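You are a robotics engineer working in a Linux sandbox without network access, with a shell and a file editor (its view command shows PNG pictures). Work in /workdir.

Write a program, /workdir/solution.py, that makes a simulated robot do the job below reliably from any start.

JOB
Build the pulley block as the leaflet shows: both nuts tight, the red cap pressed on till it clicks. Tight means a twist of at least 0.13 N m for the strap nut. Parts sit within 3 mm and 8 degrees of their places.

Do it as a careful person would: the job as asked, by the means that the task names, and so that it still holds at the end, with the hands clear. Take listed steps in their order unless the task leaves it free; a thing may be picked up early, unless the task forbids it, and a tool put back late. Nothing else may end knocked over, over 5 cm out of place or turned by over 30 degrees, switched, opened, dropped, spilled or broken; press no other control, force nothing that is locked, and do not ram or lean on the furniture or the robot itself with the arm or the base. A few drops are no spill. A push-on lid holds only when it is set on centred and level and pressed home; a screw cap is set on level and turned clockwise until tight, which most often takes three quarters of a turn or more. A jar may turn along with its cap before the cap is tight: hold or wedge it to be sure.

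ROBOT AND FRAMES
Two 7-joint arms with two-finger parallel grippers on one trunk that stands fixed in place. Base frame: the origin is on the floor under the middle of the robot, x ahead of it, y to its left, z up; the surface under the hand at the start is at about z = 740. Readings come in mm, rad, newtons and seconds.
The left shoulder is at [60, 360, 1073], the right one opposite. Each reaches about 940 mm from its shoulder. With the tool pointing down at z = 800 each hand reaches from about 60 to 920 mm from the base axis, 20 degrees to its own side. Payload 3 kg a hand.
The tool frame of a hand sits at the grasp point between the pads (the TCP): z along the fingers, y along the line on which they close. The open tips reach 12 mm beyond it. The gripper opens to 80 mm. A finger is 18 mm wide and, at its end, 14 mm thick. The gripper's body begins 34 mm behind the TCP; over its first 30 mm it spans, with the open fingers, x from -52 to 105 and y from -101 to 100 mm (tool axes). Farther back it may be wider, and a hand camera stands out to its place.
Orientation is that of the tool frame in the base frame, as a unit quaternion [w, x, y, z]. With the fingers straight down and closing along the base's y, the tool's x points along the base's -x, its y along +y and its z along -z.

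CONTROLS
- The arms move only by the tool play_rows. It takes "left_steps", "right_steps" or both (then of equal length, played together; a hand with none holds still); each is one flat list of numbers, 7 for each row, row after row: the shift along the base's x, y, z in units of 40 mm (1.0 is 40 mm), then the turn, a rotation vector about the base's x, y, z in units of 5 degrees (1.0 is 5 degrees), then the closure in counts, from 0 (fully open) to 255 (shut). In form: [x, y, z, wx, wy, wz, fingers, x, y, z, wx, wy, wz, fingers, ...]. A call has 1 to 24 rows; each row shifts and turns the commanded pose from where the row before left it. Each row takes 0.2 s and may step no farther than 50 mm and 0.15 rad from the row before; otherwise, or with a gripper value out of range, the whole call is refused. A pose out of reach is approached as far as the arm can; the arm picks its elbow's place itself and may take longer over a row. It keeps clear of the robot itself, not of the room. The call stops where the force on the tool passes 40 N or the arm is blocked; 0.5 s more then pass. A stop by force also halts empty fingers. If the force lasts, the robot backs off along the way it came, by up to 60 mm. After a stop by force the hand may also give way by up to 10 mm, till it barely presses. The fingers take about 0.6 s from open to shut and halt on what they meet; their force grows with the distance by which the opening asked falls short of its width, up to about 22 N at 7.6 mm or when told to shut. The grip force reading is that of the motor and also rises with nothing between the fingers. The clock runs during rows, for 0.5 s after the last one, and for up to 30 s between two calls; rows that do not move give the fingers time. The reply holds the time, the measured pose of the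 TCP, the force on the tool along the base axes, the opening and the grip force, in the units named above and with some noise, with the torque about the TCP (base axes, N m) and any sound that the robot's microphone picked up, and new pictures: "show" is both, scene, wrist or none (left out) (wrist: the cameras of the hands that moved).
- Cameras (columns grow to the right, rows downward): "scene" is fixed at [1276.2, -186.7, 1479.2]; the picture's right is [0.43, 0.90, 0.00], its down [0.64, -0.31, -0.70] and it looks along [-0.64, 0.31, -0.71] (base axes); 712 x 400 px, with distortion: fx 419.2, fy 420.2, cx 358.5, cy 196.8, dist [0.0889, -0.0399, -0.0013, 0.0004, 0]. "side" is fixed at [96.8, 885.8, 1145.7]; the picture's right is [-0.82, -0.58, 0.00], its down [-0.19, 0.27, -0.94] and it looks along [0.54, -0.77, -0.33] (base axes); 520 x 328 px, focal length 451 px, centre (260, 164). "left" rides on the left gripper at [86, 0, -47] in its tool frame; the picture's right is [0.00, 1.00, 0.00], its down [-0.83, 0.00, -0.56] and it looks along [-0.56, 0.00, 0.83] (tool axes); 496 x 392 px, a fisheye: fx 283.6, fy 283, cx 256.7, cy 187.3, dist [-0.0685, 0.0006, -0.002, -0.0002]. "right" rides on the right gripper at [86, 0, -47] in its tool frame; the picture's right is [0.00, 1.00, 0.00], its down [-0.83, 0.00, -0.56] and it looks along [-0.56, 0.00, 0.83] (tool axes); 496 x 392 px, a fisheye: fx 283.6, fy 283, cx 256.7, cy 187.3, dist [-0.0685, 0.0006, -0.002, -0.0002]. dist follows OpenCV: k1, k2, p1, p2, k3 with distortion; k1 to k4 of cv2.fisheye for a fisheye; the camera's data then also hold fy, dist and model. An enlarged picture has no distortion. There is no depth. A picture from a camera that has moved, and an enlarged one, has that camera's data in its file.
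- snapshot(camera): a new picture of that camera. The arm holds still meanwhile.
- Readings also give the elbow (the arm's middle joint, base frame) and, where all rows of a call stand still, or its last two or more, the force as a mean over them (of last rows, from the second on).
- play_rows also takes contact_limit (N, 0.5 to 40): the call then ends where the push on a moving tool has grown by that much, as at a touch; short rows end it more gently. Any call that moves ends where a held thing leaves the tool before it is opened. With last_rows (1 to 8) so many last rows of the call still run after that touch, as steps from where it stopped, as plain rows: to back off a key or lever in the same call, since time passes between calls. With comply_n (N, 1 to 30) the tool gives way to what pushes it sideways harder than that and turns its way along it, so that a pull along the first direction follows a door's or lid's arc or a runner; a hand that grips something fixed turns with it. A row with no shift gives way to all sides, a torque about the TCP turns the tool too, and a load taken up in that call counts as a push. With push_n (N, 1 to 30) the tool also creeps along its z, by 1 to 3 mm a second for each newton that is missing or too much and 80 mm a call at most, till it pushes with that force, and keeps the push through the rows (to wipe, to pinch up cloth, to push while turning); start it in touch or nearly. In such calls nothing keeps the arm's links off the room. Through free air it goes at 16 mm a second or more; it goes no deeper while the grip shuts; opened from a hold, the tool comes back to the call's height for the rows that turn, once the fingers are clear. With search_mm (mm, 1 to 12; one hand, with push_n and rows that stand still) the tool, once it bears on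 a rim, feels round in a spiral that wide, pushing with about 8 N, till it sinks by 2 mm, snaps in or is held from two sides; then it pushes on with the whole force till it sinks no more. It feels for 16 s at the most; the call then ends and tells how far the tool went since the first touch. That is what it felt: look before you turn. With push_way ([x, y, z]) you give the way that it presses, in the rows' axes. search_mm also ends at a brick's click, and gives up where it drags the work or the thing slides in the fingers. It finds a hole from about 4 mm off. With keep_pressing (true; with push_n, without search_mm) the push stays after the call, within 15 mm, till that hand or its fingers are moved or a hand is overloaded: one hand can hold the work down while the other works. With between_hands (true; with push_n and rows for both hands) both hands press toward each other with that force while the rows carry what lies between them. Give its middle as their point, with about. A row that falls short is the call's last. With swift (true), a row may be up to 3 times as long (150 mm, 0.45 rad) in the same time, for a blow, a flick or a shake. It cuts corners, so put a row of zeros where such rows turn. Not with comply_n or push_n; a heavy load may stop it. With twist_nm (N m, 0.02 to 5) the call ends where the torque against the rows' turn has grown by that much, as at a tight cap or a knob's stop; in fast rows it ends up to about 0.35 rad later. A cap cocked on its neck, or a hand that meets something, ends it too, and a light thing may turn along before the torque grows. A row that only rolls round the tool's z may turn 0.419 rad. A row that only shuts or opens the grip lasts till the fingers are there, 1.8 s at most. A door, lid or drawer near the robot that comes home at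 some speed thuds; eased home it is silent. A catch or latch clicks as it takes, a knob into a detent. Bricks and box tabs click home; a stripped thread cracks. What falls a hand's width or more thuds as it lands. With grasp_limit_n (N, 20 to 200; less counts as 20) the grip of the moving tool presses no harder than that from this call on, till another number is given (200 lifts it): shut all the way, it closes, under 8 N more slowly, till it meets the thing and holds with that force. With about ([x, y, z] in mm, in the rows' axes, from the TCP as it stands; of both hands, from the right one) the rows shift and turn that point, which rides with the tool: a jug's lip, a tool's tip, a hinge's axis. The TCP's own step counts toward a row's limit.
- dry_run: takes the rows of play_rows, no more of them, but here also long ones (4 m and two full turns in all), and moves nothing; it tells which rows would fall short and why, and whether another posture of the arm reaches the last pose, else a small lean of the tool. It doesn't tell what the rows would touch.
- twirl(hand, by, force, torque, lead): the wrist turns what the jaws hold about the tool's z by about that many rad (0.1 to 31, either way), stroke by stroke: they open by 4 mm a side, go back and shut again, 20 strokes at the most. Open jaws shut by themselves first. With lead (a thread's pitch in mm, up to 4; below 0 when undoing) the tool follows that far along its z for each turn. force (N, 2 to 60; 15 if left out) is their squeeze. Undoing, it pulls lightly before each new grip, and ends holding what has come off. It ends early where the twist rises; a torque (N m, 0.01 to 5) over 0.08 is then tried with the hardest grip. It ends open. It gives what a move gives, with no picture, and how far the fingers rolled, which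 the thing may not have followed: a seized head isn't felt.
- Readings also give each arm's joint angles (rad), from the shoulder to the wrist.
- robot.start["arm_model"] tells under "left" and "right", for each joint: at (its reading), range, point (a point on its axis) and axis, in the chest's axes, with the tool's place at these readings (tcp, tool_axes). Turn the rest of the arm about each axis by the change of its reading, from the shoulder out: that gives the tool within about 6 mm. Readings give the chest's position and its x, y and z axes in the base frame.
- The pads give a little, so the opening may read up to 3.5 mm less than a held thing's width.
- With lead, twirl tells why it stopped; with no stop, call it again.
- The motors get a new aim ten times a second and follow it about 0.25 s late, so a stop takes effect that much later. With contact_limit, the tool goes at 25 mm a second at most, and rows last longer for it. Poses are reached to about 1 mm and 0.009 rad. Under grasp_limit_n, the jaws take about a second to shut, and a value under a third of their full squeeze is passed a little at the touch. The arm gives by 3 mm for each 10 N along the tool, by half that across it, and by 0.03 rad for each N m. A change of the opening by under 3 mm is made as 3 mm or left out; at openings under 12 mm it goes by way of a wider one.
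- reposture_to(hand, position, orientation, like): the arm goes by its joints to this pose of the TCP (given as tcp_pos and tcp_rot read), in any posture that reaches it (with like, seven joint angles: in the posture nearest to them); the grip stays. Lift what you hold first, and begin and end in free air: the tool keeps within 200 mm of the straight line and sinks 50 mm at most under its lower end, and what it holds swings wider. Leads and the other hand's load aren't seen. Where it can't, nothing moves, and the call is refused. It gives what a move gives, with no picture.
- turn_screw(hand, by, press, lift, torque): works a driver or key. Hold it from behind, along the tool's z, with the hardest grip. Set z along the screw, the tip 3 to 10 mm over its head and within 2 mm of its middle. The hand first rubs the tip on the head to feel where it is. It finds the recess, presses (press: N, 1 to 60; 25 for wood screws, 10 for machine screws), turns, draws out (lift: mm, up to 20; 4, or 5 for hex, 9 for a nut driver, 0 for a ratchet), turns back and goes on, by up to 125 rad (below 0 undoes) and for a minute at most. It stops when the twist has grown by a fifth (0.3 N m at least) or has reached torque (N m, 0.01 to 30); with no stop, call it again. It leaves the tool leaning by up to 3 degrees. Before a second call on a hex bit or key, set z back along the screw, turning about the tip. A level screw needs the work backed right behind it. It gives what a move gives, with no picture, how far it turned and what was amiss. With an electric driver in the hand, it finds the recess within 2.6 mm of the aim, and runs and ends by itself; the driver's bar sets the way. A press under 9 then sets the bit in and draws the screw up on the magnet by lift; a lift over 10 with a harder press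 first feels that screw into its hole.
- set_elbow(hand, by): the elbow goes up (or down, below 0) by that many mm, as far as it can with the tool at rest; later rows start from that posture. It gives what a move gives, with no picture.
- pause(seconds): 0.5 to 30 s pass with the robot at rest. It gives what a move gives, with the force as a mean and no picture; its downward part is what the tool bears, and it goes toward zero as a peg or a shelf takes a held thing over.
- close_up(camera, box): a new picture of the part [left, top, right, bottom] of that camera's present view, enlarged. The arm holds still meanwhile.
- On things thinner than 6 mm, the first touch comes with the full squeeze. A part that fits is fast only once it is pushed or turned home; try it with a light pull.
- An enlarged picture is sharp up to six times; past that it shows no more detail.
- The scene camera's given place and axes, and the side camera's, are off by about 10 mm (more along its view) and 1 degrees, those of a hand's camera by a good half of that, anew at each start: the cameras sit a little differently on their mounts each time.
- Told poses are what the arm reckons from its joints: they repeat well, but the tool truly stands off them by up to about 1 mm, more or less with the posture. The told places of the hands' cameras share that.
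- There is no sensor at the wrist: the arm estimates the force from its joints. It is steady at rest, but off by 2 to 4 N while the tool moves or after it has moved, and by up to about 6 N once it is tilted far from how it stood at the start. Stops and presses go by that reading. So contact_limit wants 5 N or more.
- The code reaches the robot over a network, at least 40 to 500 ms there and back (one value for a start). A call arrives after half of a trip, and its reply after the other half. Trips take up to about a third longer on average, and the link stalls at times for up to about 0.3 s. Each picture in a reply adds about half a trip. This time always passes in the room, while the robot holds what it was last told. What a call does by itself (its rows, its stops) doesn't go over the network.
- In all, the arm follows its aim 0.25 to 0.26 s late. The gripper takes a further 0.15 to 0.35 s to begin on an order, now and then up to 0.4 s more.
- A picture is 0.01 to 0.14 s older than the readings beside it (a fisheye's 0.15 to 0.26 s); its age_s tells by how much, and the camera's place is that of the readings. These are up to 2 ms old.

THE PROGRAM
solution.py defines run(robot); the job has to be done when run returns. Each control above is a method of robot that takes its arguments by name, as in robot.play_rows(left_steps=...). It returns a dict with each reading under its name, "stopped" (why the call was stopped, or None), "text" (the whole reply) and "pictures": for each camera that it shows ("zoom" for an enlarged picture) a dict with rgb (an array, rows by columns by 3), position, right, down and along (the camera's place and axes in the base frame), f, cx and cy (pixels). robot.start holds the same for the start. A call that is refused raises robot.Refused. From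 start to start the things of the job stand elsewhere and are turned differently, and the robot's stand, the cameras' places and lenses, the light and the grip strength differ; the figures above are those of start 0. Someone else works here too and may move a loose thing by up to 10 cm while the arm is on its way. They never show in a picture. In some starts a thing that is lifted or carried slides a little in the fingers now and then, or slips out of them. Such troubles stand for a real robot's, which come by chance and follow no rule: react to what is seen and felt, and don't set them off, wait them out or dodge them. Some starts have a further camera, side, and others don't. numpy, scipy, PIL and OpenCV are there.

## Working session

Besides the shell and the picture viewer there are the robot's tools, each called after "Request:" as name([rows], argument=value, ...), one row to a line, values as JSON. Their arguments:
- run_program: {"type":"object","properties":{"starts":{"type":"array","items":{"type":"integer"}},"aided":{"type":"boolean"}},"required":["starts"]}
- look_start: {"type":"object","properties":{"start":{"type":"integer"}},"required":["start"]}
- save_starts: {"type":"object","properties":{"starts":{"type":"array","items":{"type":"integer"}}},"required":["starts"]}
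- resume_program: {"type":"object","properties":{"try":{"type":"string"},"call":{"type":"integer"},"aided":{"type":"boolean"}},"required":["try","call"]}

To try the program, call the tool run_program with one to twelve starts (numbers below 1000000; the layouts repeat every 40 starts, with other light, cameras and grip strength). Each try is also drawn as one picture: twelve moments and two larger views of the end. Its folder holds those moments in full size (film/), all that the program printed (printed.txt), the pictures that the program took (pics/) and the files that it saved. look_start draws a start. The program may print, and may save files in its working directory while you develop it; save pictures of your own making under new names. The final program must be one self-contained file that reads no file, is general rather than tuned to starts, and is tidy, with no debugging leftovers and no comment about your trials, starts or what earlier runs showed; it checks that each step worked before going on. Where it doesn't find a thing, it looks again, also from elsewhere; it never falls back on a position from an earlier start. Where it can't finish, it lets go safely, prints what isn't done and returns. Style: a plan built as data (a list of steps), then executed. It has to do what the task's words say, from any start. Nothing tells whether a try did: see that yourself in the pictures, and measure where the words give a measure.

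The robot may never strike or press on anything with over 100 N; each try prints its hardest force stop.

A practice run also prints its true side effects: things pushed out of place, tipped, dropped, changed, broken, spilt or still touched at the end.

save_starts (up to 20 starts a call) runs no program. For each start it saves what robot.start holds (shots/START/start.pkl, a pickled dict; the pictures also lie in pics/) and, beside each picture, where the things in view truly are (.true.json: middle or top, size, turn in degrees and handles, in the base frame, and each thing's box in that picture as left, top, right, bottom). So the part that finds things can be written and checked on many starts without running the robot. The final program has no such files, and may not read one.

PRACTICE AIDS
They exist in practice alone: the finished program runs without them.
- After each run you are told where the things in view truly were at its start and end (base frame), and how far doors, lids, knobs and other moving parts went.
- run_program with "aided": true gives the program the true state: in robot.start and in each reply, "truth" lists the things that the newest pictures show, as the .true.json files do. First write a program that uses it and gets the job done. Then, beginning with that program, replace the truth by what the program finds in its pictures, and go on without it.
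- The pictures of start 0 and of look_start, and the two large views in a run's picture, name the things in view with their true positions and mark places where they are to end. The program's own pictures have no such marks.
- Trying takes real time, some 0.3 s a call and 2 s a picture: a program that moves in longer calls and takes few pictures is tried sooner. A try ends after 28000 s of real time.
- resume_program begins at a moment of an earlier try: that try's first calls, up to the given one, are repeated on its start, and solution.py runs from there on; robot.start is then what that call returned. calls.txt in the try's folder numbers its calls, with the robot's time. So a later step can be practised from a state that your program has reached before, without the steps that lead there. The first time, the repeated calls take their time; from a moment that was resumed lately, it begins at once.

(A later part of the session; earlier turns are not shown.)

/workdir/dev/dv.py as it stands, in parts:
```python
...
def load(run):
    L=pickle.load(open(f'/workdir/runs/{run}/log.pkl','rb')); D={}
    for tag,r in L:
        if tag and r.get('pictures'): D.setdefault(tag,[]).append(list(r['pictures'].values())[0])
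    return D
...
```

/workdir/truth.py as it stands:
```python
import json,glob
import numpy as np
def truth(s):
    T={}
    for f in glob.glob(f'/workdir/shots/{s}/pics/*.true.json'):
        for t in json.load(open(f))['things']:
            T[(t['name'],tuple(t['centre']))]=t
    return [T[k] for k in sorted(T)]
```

View /workdir/start0/pics/000_scene.png

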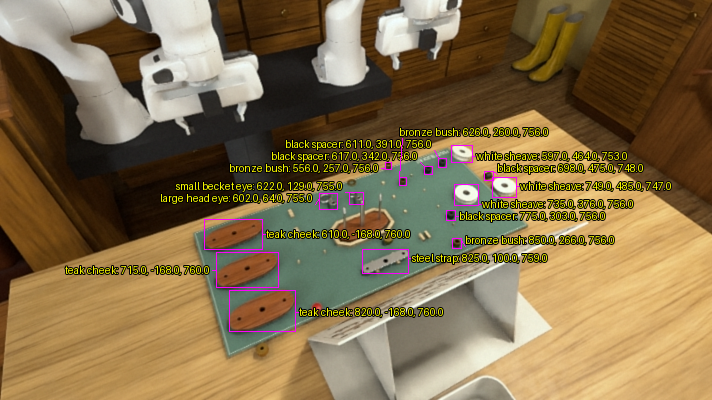

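```bash
cd /workdir && ls runs/*/pics | head -150; cat dev/showlog.py dev/cal0.py dev/cal1.py dev/shapefit.py dev/meas.py dev/hand.py; cat runs/009_start0/printed.txt | head -60
```

```text
runs/004_start0/pics:
000_left.json
000_left.png
000_right.json
000_right.png
000_scene.json
000_scene.png
000_side.json
000_side.png
001_zoom.json
001_zoom.png
003_left.json
003_left.png
004_zoom.json
004_zoom.png
005_zoom.json
005_zoom.png
007_zoom.json
007_zoom.png
008_zoom.json
008_zoom.png
009_zoom.json
009_zoom.png

runs/005_start0/pics:
000_left.json
000_left.png
000_right.json
000_right.png
000_scene.json
000_scene.png
000_side.json
000_side.png
002_right.json
002_right.png
003_zoom.json
003_zoom.png
004_zoom.json
004_zoom.png
005_zoom.json
005_zoom.png
006_zoom.json
006_zoom.png
007_zoom.json
007_zoom.png
009_zoom.json
009_zoom.png
010_right.json
010_right.png
011_zoom.json
011_zoom.png
012_zoom.json
012_zoom.png
013_zoom.json
013_zoom.png
016_right.json
016_right.png
017_zoom.json
017_zoom.png
018_zoom.json
018_zoom.png
019_right.json
019_right.png
020_zoom.json
020_zoom.png
023_left.json
023_left.png
024_zoom.json
024_zoom.png
025_zoom.json
025_zoom.png
026_zoom.json
026_zoom.png
027_left.json
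027_left.png
029_zoom.json
029_zoom.png
030_zoom.json
030_zoom.png
031_left.json
031_left.png
032_zoom.json
032_zoom.png

runs/006_start0/pics:
000_left.json
000_left.png
000_right.json
000_right.png
000_scene.json
000_scene.png
000_side.json
000_side.png
002_zoom.json
002_zoom.png
003_zoom.json
003_zoom.png
004_zoom.json
004_zoom.png
007_zoom.json
007_zoom.png
008_zoom.json
008_zoom.png
010_zoom.json
010_zoom.png
012_zoom.json
012_zoom.png
013_zoom.json
013_zoom.png
015_zoom.json
015_zoom.png
016_zoom.json
016_zoom.png
020_zoom.json
020_zoom.png
021_zoom.json
021_zoom.png

runs/007_start0/pics:
000_left.json
000_left.png
000_right.json
000_right.png
000_scene.json
000_scene.png
000_side.json
000_side.png

runs/008_start0/pics:
000_left.json
000_left.png
000_right.json
000_right.png
000_scene.json
000_scene.png
000_side.json
000_side.png
002_zoom.json
002_zoom.png
004_zoom.json
004_zoom.png
007_zoom.json
007_zoom.png
009_zoom.json
009_zoom.png
012_zoom.json
012_zoom.png
014_zoom.json
014_zoom.png
017_zoom.json
import sys
from lib import *
L=pickle.load(open(sys.argv[1]+'/log.pkl','rb'))
tags=sys.argv[2].split(',')
ims=[]
for tag,r in L:
    if tag in tags:
        im=np.ascontiguousarray(list(r['pictures'].values())[0]['rgb'][::-1,::-1]); im=cv2.resize(im,(330,330),interpolation=cv2.INTER_AREA); cv2.putText(im,tag,(3,15),0,0.5,(255,255,0)); ims.append(im)
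while len(ims)%6: ims.append(ims[0]*0)
Image.fromarray(np.vstack([np.hstack(ims[i:i+6]) for i in range(0,len(ims),6)])).save('/tmp/a.png')
from dv import *
D=load('008_start0')
sheave=Shape([Wall([(28,0),(28,1.5),(23,7),(28,12.5),(28,14)]),bore(8.3,14,0.8)])
cheek=Shape([Wall([(0,0),(0,7)],outline=oval(63,29.5,2.6)),bore(5.5,7,0.5),bore(3.5,7,0.5,(44,0)),bore(3.5,7,0.5,(-44,0))])
ims=[];M={}
for h,shape,T in (('left',sheave,pose((735,376,749))),('right',cheek,pose((610,-168,757),about(UP,90)))):
    views=[View(p) for p in D['cal_'+h]]
    s=[spot(v,shape,[T],12)[0] for v in views]
    print([round(x[0],2) for x in s])
    F=fit_edges(views,shape,T,[5,5,5,1,1,1],[x[2] for x in s],mount_spread=[5,5,5,.7,.7,.7],widths=(1.5,1.5,1,1,.7,.5,.35,.25))
    print(F.pose[:3,3],F.pose[:3,2],F.support,F.misfit,F.mount[:3,3],np.degrees(rotvec(F.mount[:3,:3])))
    M[h]=F.mount
    ims+=[draw(v,shape,F.pose,size=480) for v in views[::2]]
pickle.dump(M,open('/tmp/M.pkl','wb'))
sheet(ims,4)
from dv import *
D=load('008_start0'); M=pickle.load(open('/tmp/M.pkl','rb'))
sheave=Shape([Wall([(28,0),(28,1.5),(23,7),(28,12.5),(28,14)]),bore(8.3,14,0.8)])
cheek=Shape([Wall([(0,0),(0,7)],outline=oval(63,29.5,2.6)),bore(5.5,7,0.5),bore(3.5,7,0.5,(44,0)),bore(3.5,7,0.5,(-44,0))])
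for h,shape,T in (('left',sheave,pose((735.58,376.35,749))),('right',cheek,pose((609.5,-167,756),about(UP,90)))):
  for p in D['cal_'+h]:
    v=View(p,M[h])
    F=fit_edges([v],shape,T,[3,3,3,3,3,3],widths=(1,.7,.5,.35,.25))
    d=F.pose[:3,3]-T[:3,3]; s=unit(T[:3,3]-v.eye)
    print(h,d,'along',round(d@s,2),'across',d-s*(d@s),np.degrees(F.pose[:2,2]),round(F.support,2),round(v.scale(T[:3,3]),1),p['age_s'])
L=pickle.load(open('runs/008_start0/log.pkl','rb'))
for i,(tag,r) in enumerate(L):
    if tag.startswith('cal'):
        h=tag[4:]; q=L[i-1][1]
        T=pose(q[h+'_tcp_pos'],Rotation.from_quat(np.roll(q[h+'_tcp_rot'],-1)).as_matrix())
        X=inverse(T)@camera_pose(r['pictures']['zoom'])
        print(h,X[:3,3],np.degrees(np.arctan2(X[0,2],X[2,2])),np.array(q[h+'_joint angles']))
import sys
from dv import *
D=load('008_start0'); M=pickle.load(open('/tmp/M.pkl','rb'))
def ring(R,r,x,z):
    t=np.linspace(-np.pi/2,np.pi/2,7)
    return [Wall(np.c_[R+r*np.cos(t),z+r*np.sin(t)],(x,0),creases=False),Wall(np.c_[R-r*np.cos(t),z+r*np.sin(t)],(x,0),side=-1,creases=False)]
def rect(a,b): return oval(a,b,20)
def eye(R,c,b,x,RR,r,w,t,h=15): return Shape([barrel(R,h,c),bore(b,h,.5)],ring(RR,r,x,h/2),[Wall([(0,h/2-t),(0,h/2+t)],((R+x-RR)/2-1,0),rect((x-RR-R)/2+1,w))])
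MOD={
'bush':('left',(626.1,260.7,750),0,lambda R,h,c,b,d:Shape([barrel(R,h,c),bore(b,h,d)]),[8,14,.5,5.4,.5]),
'spacer':('left',(616.9,342.3,749.5),0,lambda R,h,c,b,d:Shape([barrel(R,h,c),bore(b,h,d)]),[9,15,.5,3.4,.5]),
'washer':('right',(566,147,749),0,lambda R,h,c,b,d:Shape([barrel(R,h,c),bore(b,h,d)]),[12,4,.5,5.4,.5]),
'cal_left':('left',(735.5,376.3,749),0,lambda R,t,g,b,d:Shape([Wall([(R,0),(R,t),(g,7),(R,14-t),(R,14)]),bore(b,14,d)]),[28,1.3,23,8.5,1.]),
'nut':('left',(772,133,749),0,lambda R,h,k,r,b:Shape([Wall([(r,0),(r,k),(R,k+.01),(R,h)]),Wall([(b,0),(b,h)],side=-1)]),[10.5,16,6,7.5,3.1]),
'cap':('right',(860,-71.4,749),0,lambda R,h,d,g:Shape([Wall([(R,0),(R,g-.5),(R-.5,g),(R,g+.3),(R,h),(0.1,h+d)])]),[9.5,12,2,9]),
'cal_right':('right',(609.5,-167,757),90,lambda a,b,p,c,r0,r1,d:Shape([Wall([(-c,0),(0,c),(0,7-c),(-c,7)],outline=oval(a,b,p)),bore(r0,7,d),bore(r1,7,d,(44,0)),bore(r1,7,d,(-44,0))]),[63,29.5,2.6,.8,5.5,3.6,.6]),
'strap':('left',(825,100,757),90,lambda a,b,c,r0,r1,d:Shape([Wall([(-c,0),(0,c),(0,4-c),(-c,4)],outline=stadium(a,b)),bore(r0,4,d),bore(r1,4,d,(44,0)),bore(r1,4,d,(-44,0))]),[55,11,.4,5.5,3.6,.4]),
'big':('right',(623,68,749.5),192,eye,[9,.5,3.4,33,15.5,3.5,4.5,3.]),
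'small':('right',(636,130.5,750),186,eye,[9,.5,3.4,28,8.5,2.7,4.5,3.]),
}
def fine(v,S,T):
    F=fit_edges([v],S,T,[.7,.7,.7,.7,.7,.7],widths=(.25,))
    _,px,n=model_edges(v,S,F.pose); k=v.inside(px); sc=v.scale(T[:3,3]); sg=max(.7,.07*sc)
    o,s=crests(v,px[k],n[k],int(3*sg)+2)
    return (s*np.exp(-.5*(o/sg)**2)).max(1).mean(),F.pose
ims=[]
for tag in sys.argv[1:]:
    h,c,yaw,mk,p=MOD[tag]; p=np.array(p,float)
    vs=[View(q,M[h]) for q in D[tag]]
    if len(vs)>4: vs=[vs[i] for i in (0,3,4,7)]
    S=mk(*p); T=pose(c,about(UP,yaw)@about((0,1,0),{'big':6,'small':11}.get(tag,0)))
    s=[spot(v,S,[T],7)[0] for v in vs]
    F=fit_edges(vs,S,T,[5,5,2,1,1,4],[x[2] for x in s]); Ts=[fit_edges([v],S,F.pose,[1,1,1,1,1,1])  .pose for v in vs]
    def sc(p):
        S=mk(*p); r=[fine(v,S,T) for v,T in zip(vs,Ts)]; return np.mean([a for a,_ in r]),[b for _,b in r]
    best,Ts=sc(p)
    for st in (.6,.3,.15):
        for i in range(len(p)):
            for sg in (1,-1):
                while True:
                    q=p.copy(); q[i]+=sg*st*(.15 if tag=='cal_right' and i==2 else 1)
                    if q[i]<.15: break
                    b,T2=sc(q)
                    if b>best+.002: best,p,Ts=b,q,T2
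                    else: break
    print(tag,p,round(best,2),np.mean([T[:3,3] for T in Ts],0),flush=True)
    ims+=[draw(v,mk(*p),T,size=480,text=tag) for v,T in list(zip(vs,Ts))[:3:2]]
sheet(ims,4,'/tmp/%s.png'%sys.argv[1])
from dv import *
D=load('008_start0'); M=pickle.load(open('/tmp/M.pkl','rb'))
def ortho(v,c,r,n=480,ax=((-1,0,0),(0,-1,0)),grid=2):
    t=(np.arange(n)-n/2+.5)*2*r/n
    P=np.array(c,float)+t[:,None,None]*np.array(ax[0])+t[None,:,None]*np.array(ax[1])
    uv=v.project(P).astype(np.float32); im=cv2.remap(v.rgb,uv,None,cv2.INTER_CUBIC)
    im=(255*(im/255.)**0.7).astype(np.uint8); ov=im.copy()
    for g in np.arange(-(r//grid)*grid,r,grid):
        x=int(round(g/(2*r)*n+n/2-.5)); cv2.line(ov,(x,0),(x,n),(0,255,255),1); cv2.line(ov,(0,x),(n,x),(0,255,255),1)
        if round(g/grid)%2==0: cv2.putText(im,'%g'%g,(x+1,10),0,.35,(255,255,255)); cv2.putText(im,'%g'%g,(1,x-1),0,.35,(255,255,255))
    return cv2.addWeighted(im,.8,ov,.2,0)
def disc(r): return Shape([Wall([(r,-0.01),(r,0)])])
def tri(views,r,c,reach=5):
    S=disc(r); T=pose(c); s=[spot(v,S,[T],reach,grain=.2)[0] for v in views]
    F=fit_edges(views,S,T,[5,5,5,.1,.1,.1],[x[2] for x in s]); print(r,F.pose[:3,3],round(F.support,2),round(F.misfit,2)); return F.pose[:3,3]
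if __name__=='__main__':
  ims=[]
  for tag,h,r,c,R in (('pin0','left',3.5,(715,100,838),12),('pinL','left',1.9,(715,144,838),8),('pinR','left',1.9,(715,56,838),8),('bush','left',7.4,(626,260,763),12),('spacer','left',8.4,(617,342,764),12),('nut','left',2.7,(768,133,765),14),('washer','right',10,(566,137,752),14),('cap','right',9,(858,-73,760),14)):
    vs=[View(p,M[h]) for p in D[tag]]; print(tag,end=' ')
    c=tri(vs,r,c,6); v=vs[-1 if tag!='bush' else 1]
    ims.append(ortho(v,c,R))
    d=c-v.eye; d[2]=0; d=unit(d)
    ims.append(ortho(v,c-[0,0,8],14,ax=(-UP,np.cross(d,UP))))
  sheet(ims,4)
from lib import *
L=pickle.load(open('runs/006_start0/log.pkl','rb'))
pose=None; outs=[]
k=0
for tag,r in L:
    if 'left_tcp_pos' in r: pose=(np.array(r['left_tcp_pos']),q2R(r['left_tcp_rot']))
    if 'zoom' in r.get('pictures',{}):
        c=Cam(r['pictures']['zoom']); P,R=pose
        if k in (0,2,5,7,10):
            ax=0 if k<5 else 1
            res=0.35 if k in (0,5,10) else 0.2
            n=640
            us=(np.arange(n)-n/2)*res; zs=(np.arange(n)-n+70)*res
            pts=P+us[None,:,None]*R[:,ax]+zs[:,None,None]*R[:,2]
            uv=c.project(pts).astype(np.float32)
            im=cv2.remap(c.rgb,uv[...,0],uv[...,1],cv2.INTER_CUBIC)
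            im=(255*(im/255.)**0.6).astype(np.uint8)
            st=20 if res>0.3 else 10
            for v in range(-200,200,st):
                x=int(v/res+n/2); y=int(v/res+n-70)
                ov=im.copy(); cv2.line(ov,(x,0),(x,n),(0,255,255),1); cv2.line(ov,(0,y),(n,y),(0,255,255),1); im=cv2.addWeighted(im,0.7,ov,0.3,0)
                cv2.putText(im,str(v),(x+2,12),0,0.4,(0,255,0),1); cv2.putText(im,str(v),(2,y-2),0,0.4,(0,255,0),1)
            outs.append(im)
        k+=1
outs.append(outs[0]*0)
Image.fromarray(np.vstack([np.hstack(outs[:3]),np.hstack(outs[3:6])])).save('/tmp/a.png')
goto left t 4.3 [679.4, 229.5, 849.5] [0.001, -0.001, 1.0, -0.001] F [0.0, -2.3, 0.6] M [0.36, -0.02, 0.08] w 80.1 0.2 stop None
goto left t 5.5 [680.9, 230.4, 850.3] [-0.002, 0.002, 1.0, 0.0] F [-0.4, -2.6, 0.3] M [0.34, -0.1, 0.05] w 80.1 0.0 stop None
goto left t 6.7 [679.6, 229.9, 850.4] [-0.002, 0.002, 1.0, 0.0] F [-0.2, -2.6, 0.1] M [0.47, -0.07, -0.01] w 80.1 0.1 stop None
goto left t 7.8 [679.7, 230.2, 850.1] [0.004, -0.003, 1.0, 0.003] F [-0.3, -3.0, -0.6] M [0.34, -0.04, 0.08] w 80.1 0.0 stop None
still left t 8.8 [679.6, 230.2, 850.2] [0.004, -0.003, 1.0, 0.002] F [-0.3, -3.0, -0.5] M [0.36, -0.03, 0.07] w 80.1 0.0 stop None
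still left t 9.8 [679.6, 230.2, 850.2] [0.004, -0.003, 1.0, 0.002] F [-0.2, -2.9, -0.6] M [0.35, -0.03, 0.09] w 80.1 0.1 stop None
still left t 10.8 [679.6, 230.2, 850.2] [0.004, -0.003, 1.0, 0.002] F [-0.3, -2.9, -0.6] M [0.35, -0.05, 0.1] w 80.1 0.1 stop None
+.3 left t 11.8 [679.6, 230.2, 850.2] [0.004, -0.003, 1.0, 0.002] F [-0.3, -2.9, -0.5] M [0.33, -0.04, 0.08] w 80.1 0.0 stop None
+.3 left t 12.8 [681.0, 230.7, 850.1] [0.004, -0.003, 1.0, 0.002] F [-0.6, -3.0, -0.4] M [0.42, -0.07, 0.0] w 80.1 0.1 stop None
+.3 left t 13.8 [680.9, 230.8, 851.1] [0.004, -0.003, 1.0, 0.002] F [-0.6, -3.1, -0.7] M [0.27, -0.07, 0.07] w 80.1 0.0 stop None
+.3 left t 14.8 [680.9, 230.8, 851.1] [0.004, -0.003, 1.0, 0.002] F [-0.6, -3.1, -0.7] M [0.28, -0.07, 0.09] w 80.1 0.1 stop None
+.3 left t 15.8 [681.3, 231.7, 851.0] [0.004, -0.003, 1.0, 0.002] F [-0.5, -3.3, -0.1] M [0.27, -0.03, 0.09] w 80.1 0.0 stop None
-.5 left t 16.8 [681.1, 230.7, 851.3] [0.004, -0.003, 1.0, 0.003] F [-0.3, -3.1, -0.2] M [0.39, -0.03, 0.06] w 80.1 0.0 stop None
-.5 left t 17.8 [680.8, 230.7, 850.3] [0.004, -0.003, 1.0, 0.003] F [-0.3, -2.8, 0.1] M [0.45, -0.06, 0.09] w 80.1 0.1 stop None
-.5 left t 18.8 [679.4, 230.3, 850.3] [0.004, -0.003, 1.0, 0.003] F [-0.4, -2.1, -0.4] M [0.31, -0.01, 0.02] w 80.1 0.1 stop None
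rot left t 19.7 [679.7, 230.3, 850.4] [0.0, -0.003, 1.0, 0.004] F [0.0, -2.0, -0.2] M [0.34, 0.0, 0.02] w 80.1 0.1 stop None
rot left t 20.7 [679.6, 230.2, 850.3] [-0.003, -0.007, 1.0, 0.006] F [0.5, -1.7, -0.2] M [0.34, 0.03, 0.03] w 80.1 0.0 stop None
rot left t 21.6 [679.7, 230.7, 850.2] [-0.004, -0.01, 1.0, 0.01] F [0.3, -1.8, 0.2] M [0.25, 0.06, -0.09] w 80.1 0.1 stop None
above left t 23.6 [679.8, 259.2, 774.3] [0.0, -0.002, 1.0, 0.001] F [-0.1, -1.4, 0.6] M [0.29, 0.02, 0.11] w 0.0 17.5 stop None
touch left t 26.1 [679.7, 259.2, 761.3] [0.0, -0.002, 1.0, 0.0] F [-0.1, -1.5, 1.5] M [0.23, -0.04, 0.0] w 0.0 17.4 stop stopped in row 9 (left hand): the force on the tool changed by as much as was asked; the commanded pose now lies on the row's line, as far along as the tool got
time_s: 26.1
left_tcp_pos: [679.7, 259.2, 761.3]
left_tcp_rot: [0.0, -0.002, 1.0, 0.0]
left_force: [-0.1, -1.5, 1.5]
left_moment: [0.23, -0.04, 0.0]
left_width: 0.0
left_grip_force: 17.4
left_joint angles: [0.117, 0.726, 0.045, 1.874, -0.059, 0.541, 0.202]
left_elbow: [328.9, 325.1, 1255.0]
right_tcp_pos: [499.7, -350.5, 950.1]
right_tcp_rot: [0.0, -0.001, 1.0, 0.0]
right_force: [0.4, 1.0, 2.4]
right_moment: [-0.05, -0.01, -0.1]
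right_width: 80.1
right_grip_force: 0.1
right_joint angles: [0.157, -0.131, -0.136, 2.569, -0.028, 0.703, 0.04]
right_elbow: [101.0, -365.0, 1397.0]
left joints allow a turn about the tool's z of: [4.363, -2.443]
chest position: [0.1, -0.0, 1073.0]
chest axes: [[1.0, 0.0, 0.0], [0.0, 1.0, 0.0], [0.0, 0.0, 1.0]]
stopped in row 9 (left hand): the force on the tool changed by as much as was asked; the commanded pose now lies on the row's line, as far along as the tool got
still left t 27.5 [679.7, 259.1, 761.3] [0.0, -0.002, 1.0, 0.001] F [-0.3, -1.4, 1.4] M [0.23, -0.05, 0.0] w 0.0 17.4 stop None
-1 left t 28.8 [679.7, 259.2, 761.3] [0.001, -0.002, 1.0, 0.0] F [-0.8, -1.2, 3.9] M [0.21, -0.04, -0.01] w 0.0 17.4 stop None
-1 left t 30.2 [679.7, 259.2, 761.3] [0.001, -0.002, 1.0, 0.0] F [-1.9, -0.9, 5.9] M [0.16, -0.03, 0.0] w 0.0 17.9 stop None
+1 left t 31.6 [679.7, 259.2, 761.3] [0.001, -0.002, 1.0, 0.0] F [-0.9, -1.1, 4.0] M [0.19, -0.04, -0.01] w 0.0 16.6 stop None
+1 left t 33.0 [679.6, 259.2, 761.3] [0.0, -0.002, 1.0, 0.001] F [-0.1, -1.4, 1.7] M [0.21, -0.05, 0.01] w 0.0 17.6 stop None
+1 left t 34.3 [679.7, 259.2, 762.2] [0.0, -0.002, 1.0, 0.001] F [0.2, -1.6, 0.5] M [0.2, 0.02, 0.04] w 0.0 17.4 stop None
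+1 left t 35.7 [679.7, 259.2, 763.3] [0.0, -0.002, 1.0, 0.001] F [0.3, -1.6, 0.1] M [0.19, 0.0, 0.07] w 0.0 17.7 stop None
+1 left t 37.0 [679.6, 259.4, 764.3] [0.0, -0.002, 1.0, 0.001] F [0.1, -1.2, -0.2] M [0.12, -0.02, 0.14] w 0.0 17.0 stop None
+4 left t 38.4 [680.1, 259.3, 767.9] [0.0, -0.002, 1.0, 0.001] F [-0.1, -1.6, -0.9] M [0.24, 0.0, -0.05] w 0.0 17.2 stop None
touch left t 42.4 [679.9, 259.5, 761.0] [0.0, -0.002, 1.0, 0.0] F [0.0, -1.9, 0.5] M [0.12, -0.15, -0.05] w 0.0 17.7 stop stopped in row 16 (left hand): the force on the tool changed by as much as was asked; the commanded pose now lies on the row's line, as far along as the tool got
+20 left t 43.8 [680.4, 259.5, 781.1] [0.0, -0.002, 1.0, 0.0] F [-1.4, -1.4, 0.2] M [0.14, -0.04, 0.14] w 0.0 17.1 stop None
g200 left t 44.9 [680.4, 259.5, 781.0] [0.0, -0.002, 1.0, 0.001] F [-1.4, -1.4, 0.1] M [0.15, -0.05, 0.12] w 17.0 0.0 stop None
g180 left t 46.2 [680.4, 259.5, 781.0] [0.0, -0.002, 1.0, 0.001] F [-1.4, -1.4, 0.2] M [0.15, -0.04, 0.12] w 24.0 0.2 stop None
g128 left t 47.4 [680.4, 259.5, 781.0] [0.0, -0.002, 1.0, 0.001] F [-1.4, -1.4, 0.1] M [0.15, -0.04, 0.14] w 40.0 0.0 stop None
g60 left t 48.8 [680.4, 259.5, 781.0] [0.0, -0.002, 1.0, 0.001] F [-1.4, -1.4, 0.1] M [0.17, -0.04, 0.12] w 61.0 0.0 stop None
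{'stopped': None, 'text': 'every row is in reach', 'every row is in reach': '', 'pictures': {}}
{'stopped': None, 'text': 'left hand would fall short: row 1 (row 1: joint 7 at its end (1 is at the shoulder); short by 23.0 mm and 0.244 rad; another posture of the arm reaches the last pose)', 'left hand would fall short': 'row 1 (row 1: joint 7 at its end (1 is at the shoulder); short by 23.0 mm and 0.244 rad; another posture of the arm reaches the last pose)', 'pictures': {}}
{'stopped': None, 'text': 'left hand would fall short: row 1 (row 1: the arm is stretched; short by 17.0 mm and 0.0 rad; no clear posture reaches the last pose from here; it does with the tool turned by [0.0, -0.524, 0.0] rad about the base axes)', 'left hand would fall short': 'row 1 (row 1: the arm is stretched; short by 17.0 mm and 0.0 rad; no clear posture reaches the last pose from here; it does with the tool turned by [0.0, -0.524, 0.0] rad about the base axes)', 'pictures': {}}
```

```bash
cd /workdir && ./py mont.py 2>&1 | tail -1; cat mont.py; ./py dev/showlog.py runs/008_start0 jig,nut,big,small,cap,strap
```

```text
IndexError: list index out of range
import sys
from PIL import Image, ImageDraw
def mont(files,out,cols=3,scale=1,rot=0):
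    ims=[Image.open(f).convert('RGB') for f in files]
    if rot: ims=[i.rotate(rot,expand=True) for i in ims]
    if scale!=1: ims=[i.resize((int(i.width*scale),int(i.height*scale)),Image.LANCZOS) for i in ims]
    w=max(i.width for i in ims);h=max(i.height for i in ims)
    W=Image.new('RGB',(w*cols,h*((len(ims)+cols-1)//cols)))
    for k,i in enumerate(ims):
        ImageDraw.Draw(i).text((3,3),files[k].split('/')[-1],fill=(255,255,0))
        W.paste(i,(w*(k%cols),h*(k//cols)))
    W.save(out)
if __name__=='__main__':
    mont(sys.argv[5:],sys.argv[1],int(sys.argv[2]),float(sys.argv[3]),int(sys.argv[4]))
```

View /tmp/a.png

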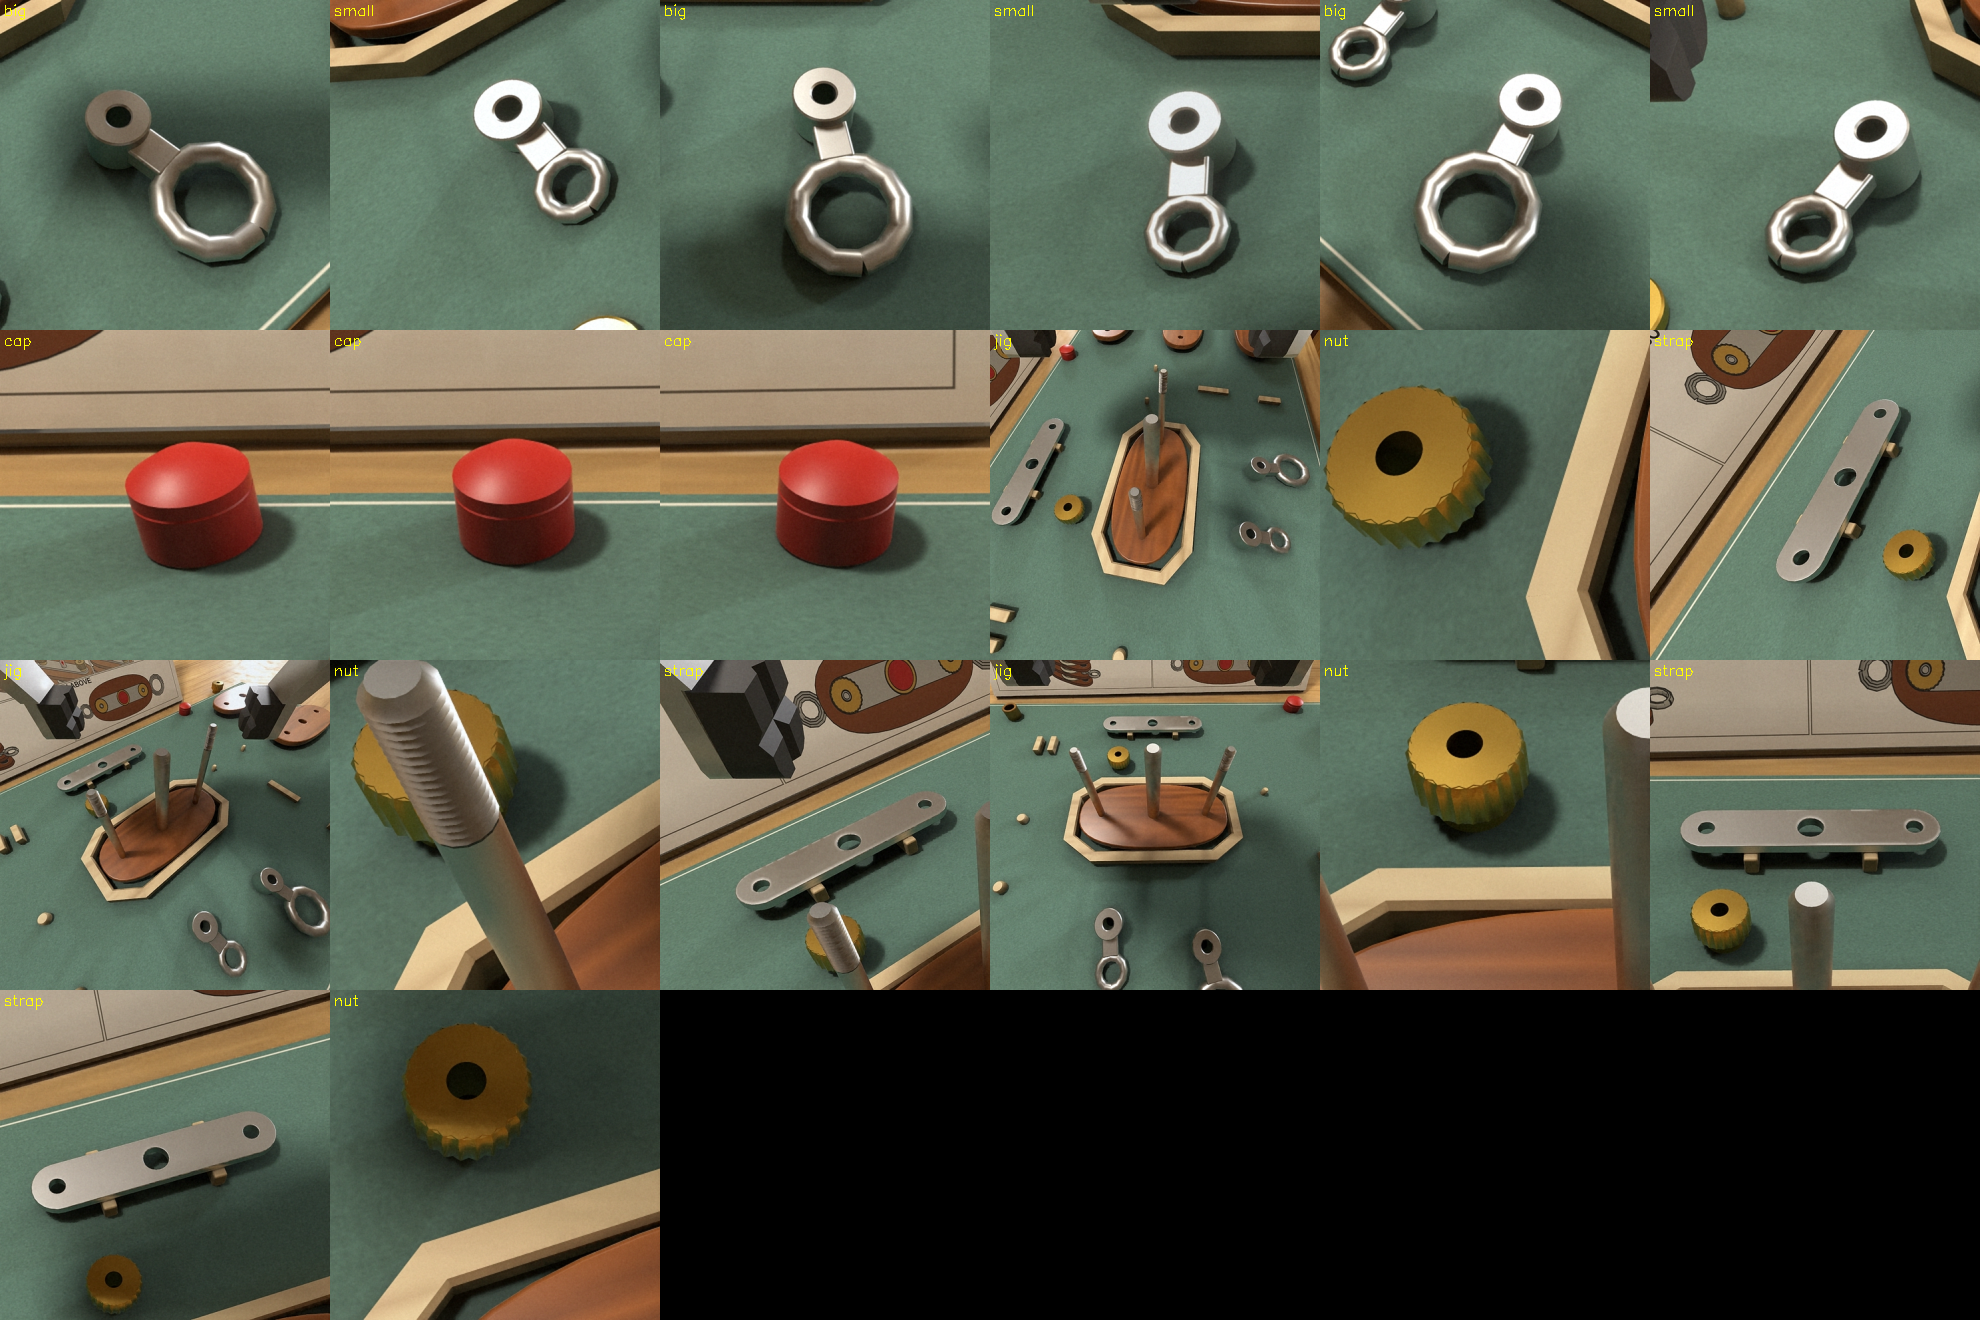

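```bash
cd /workdir && ./py - <<'E'
import pickle,numpy as np
S=pickle.load(open('shots/0/start.pkl','rb'))
for h in ('left','right'):
    m=S['arm_model'][h]
    print(m if not isinstance(m,dict) else {k:(v if k!='joints' else '') for k,v in m.items()})
    for j in m.get('joints',[]): print(j)
from truth import truth
for t in truth(0): print(t['name'],t['centre'],t.get('size'),{k:v for k,v in t.items() if k not in('name','centre','size','box')})
L=pickle.load(open('runs/008_start0/log.pkl','rb'))
print([ (t,{k:v for k,v in r['pictures']['zoom'].items() if k!='rgb'}) for t,r in L if t=='jig'][0])
print({k:v for k,v in S['pictures']['left'].items() if k!='rgb'})
E
```

```text
{'at': [0.02531, -0.26477, -0.00489, 2.55028, 0.00192, 0.85382, 0.02059], 'range': [[-2.86234, 2.86234], [-1.72788, 1.72788], [-2.86234, 2.86234], [0.10472, 3.03687], [-2.86234, 2.86234], [-0.57596, 3.12414], [-3.64774, 2.07694]], 'point': [[60.0, 360.0, 0.0], [60.0, 360.0, 0.0], [-22.7, 362.1, 305.0], [56.9, 360.5, 326.6], [401.0, 353.2, 137.3], [401.0, 353.2, 137.3], [489.2, 351.2, 30.5]], 'axis': [[0.0, 0.0, -1.0], [0.0252, 0.9997, 0.0], [0.2617, -0.0066, -0.9651], [0.0205, 0.9998, -0.0013], [-0.7552, 0.0163, 0.6553], [0.0192, 0.9998, -0.0028], [-0.0024, 0.0028, 1.0]], 'slides': [False, False, False, False, False, False, False], 'tcp': [489.4, 350.9, -69.5], 'tool_axes': [[-1.0, -0.0014, -0.0023], [-0.0014, 1.0, -0.0028], [0.0024, -0.0028, -1.0]]}
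{'at': [0.36285, 0.01798, 0.07662, 2.21814, -0.00209, 0.90565, 0.43947], 'range': [[-2.86234, 2.86234], [-1.72788, 1.72788], [-2.86234, 2.86234], [0.10472, 3.03687], [-2.86234, 2.86234], [-0.57596, 3.12414], [-3.64774, 2.07694]], 'point': [[60.0, -360.0, 0.0], [60.0, -360.0, 0.0], [65.3, -358.0, 315.9], [140.0, -322.9, 314.5], [459.4, -172.5, 142.4], [459.4, -172.5, 142.4], [539.0, -135.0, 35.3]], 'axis': [[0.0, 0.0, 1.0], [-0.355, 0.9349, 0.0], [0.0168, 0.0064, 0.9998], [-0.4254, 0.905, 0.0014], [0.7117, 0.3355, -0.6172], [-0.4266, 0.9045, -0.0003], [0.0, -0.0003, -1.0]], 'slides': [False, False, False, False, False, False, False], 'tcp': [539.0, -135.0, -64.7], 'tool_axes': [[-1.0, -0.0012, 0.0], [-0.0012, 1.0, -0.0003], [0.0, -0.0003, -1.0]]}
black spacer [611.0, 391.0, 756.0] [18.0, 18.0, 15.0] {'yaw': 176.0, 'tilt': 0, 'foot_top_z': [749.0, 764.0]}
black spacer [617.0, 342.0, 756.0] [18.0, 18.0, 15.0] {'yaw': -172.0, 'tilt': 0, 'foot_top_z': [749.0, 764.0]}
black spacer [698.0, 475.0, 748.0] [18.0, 18.0, 15.0] {'yaw': -3.0, 'tilt': 90, 'foot_top_z': [737.0, 760.0]}
black spacer [775.0, 303.0, 756.0] [18.0, 18.0, 15.0] {'yaw': 47.0, 'tilt': 0, 'foot_top_z': [749.0, 764.0]}
bronze bush [556.0, 257.0, 756.0] [16.0, 16.0, 14.0] {'yaw': 112.0, 'tilt': 0, 'foot_top_z': [749.0, 763.0]}
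bronze bush [626.0, 260.0, 756.0] [16.0, 16.0, 14.0] {'yaw': -99.0, 'tilt': 0, 'foot_top_z': [749.0, 763.0]}
bronze bush [850.0, 266.0, 756.0] [16.0, 16.0, 14.0] {'yaw': 56.0, 'tilt': 0, 'foot_top_z': [749.0, 763.0]}
large head eye [602.0, 64.0, 755.0] [61.0, 38.0, 15.0] {'yaw': -168.0, 'tilt': 6, 'foot_top_z': [745.0, 766.0]}
small becket eye [622.0, 129.0, 755.0] [48.0, 22.0, 15.0] {'yaw': -174.0, 'tilt': 11, 'foot_top_z': [743.0, 767.0]}
steel strap [825.0, 100.0, 759.0] [110.0, 22.0, 4.0] {'yaw': -90.0, 'tilt': 0, 'foot_top_z': [757.0, 761.0]}
teak cheek [610.0, -168.0, 760.0] [126.0, 59.0, 7.0] {'yaw': -90.0, 'tilt': 0, 'foot_top_z': [757.0, 764.0]}
teak cheek [715.0, -168.0, 760.0] [126.0, 59.0, 7.0] {'yaw': -90.0, 'tilt': 0, 'foot_top_z': [757.0, 764.0]}
teak cheek [820.0, -168.0, 760.0] [126.0, 59.0, 7.0] {'yaw': -90.0, 'tilt': 0, 'foot_top_z': [757.0, 764.0]}
white sheave [597.0, 464.0, 753.0] [56.0, 56.0, 14.0] {'yaw': -74.0, 'tilt': 13, 'foot_top_z': [738.0, 768.0]}
white sheave [735.0, 376.0, 756.0] [56.0, 56.0, 14.0] {'yaw': -105.0, 'tilt': 0, 'foot_top_z': [749.0, 763.0]}
white sheave [749.0, 485.0, 747.0] [56.0, 56.0, 14.0] {'yaw': -83.0, 'tilt': 0, 'foot_top_z': [740.0, 754.0]}
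('jig', {'position': array([699.8, 184.5, 946.7]), 'right': array([ 0.9844,  0.1761, -0.0048]), 'down': array([ 0.1484, -0.8142,  0.5613]), 'along': array([ 0.095 , -0.5532, -0.8276]), 'f': 343.6, 'cx': 247.1, 'cy': 316.4, 'age_s': 0.187})
{'position': array([ 403.4,  351.1, 1051.7]), 'right': array([-0.0018,  1.    , -0.002 ]), 'down': array([0.8259, 0.0026, 0.5638]), 'along': array([ 5.638e-01, -6.000e-04, -8.259e-01]), 'f': 283.6, 'cx': 256.7, 'cy': 187.3, 'fy': 283.0, 'dist': array([-0.0685,  0.0006, -0.002 , -0.0002]), 'model': 'fisheye', 'age_s': 0.217}
```

```bash
cd /workdir && ./py mont.py /tmp/a.png 3 1 180 runs/005_start0/pics/003_zoom.png runs/005_start0/pics/004_zoom.png runs/005_start0/pics/005_zoom.png runs/005_start0/pics/006_zoom.png runs/005_start0/pics/007_zoom.png runs/005_start0/pics/009_zoom.png
```

```text
(no output)
```

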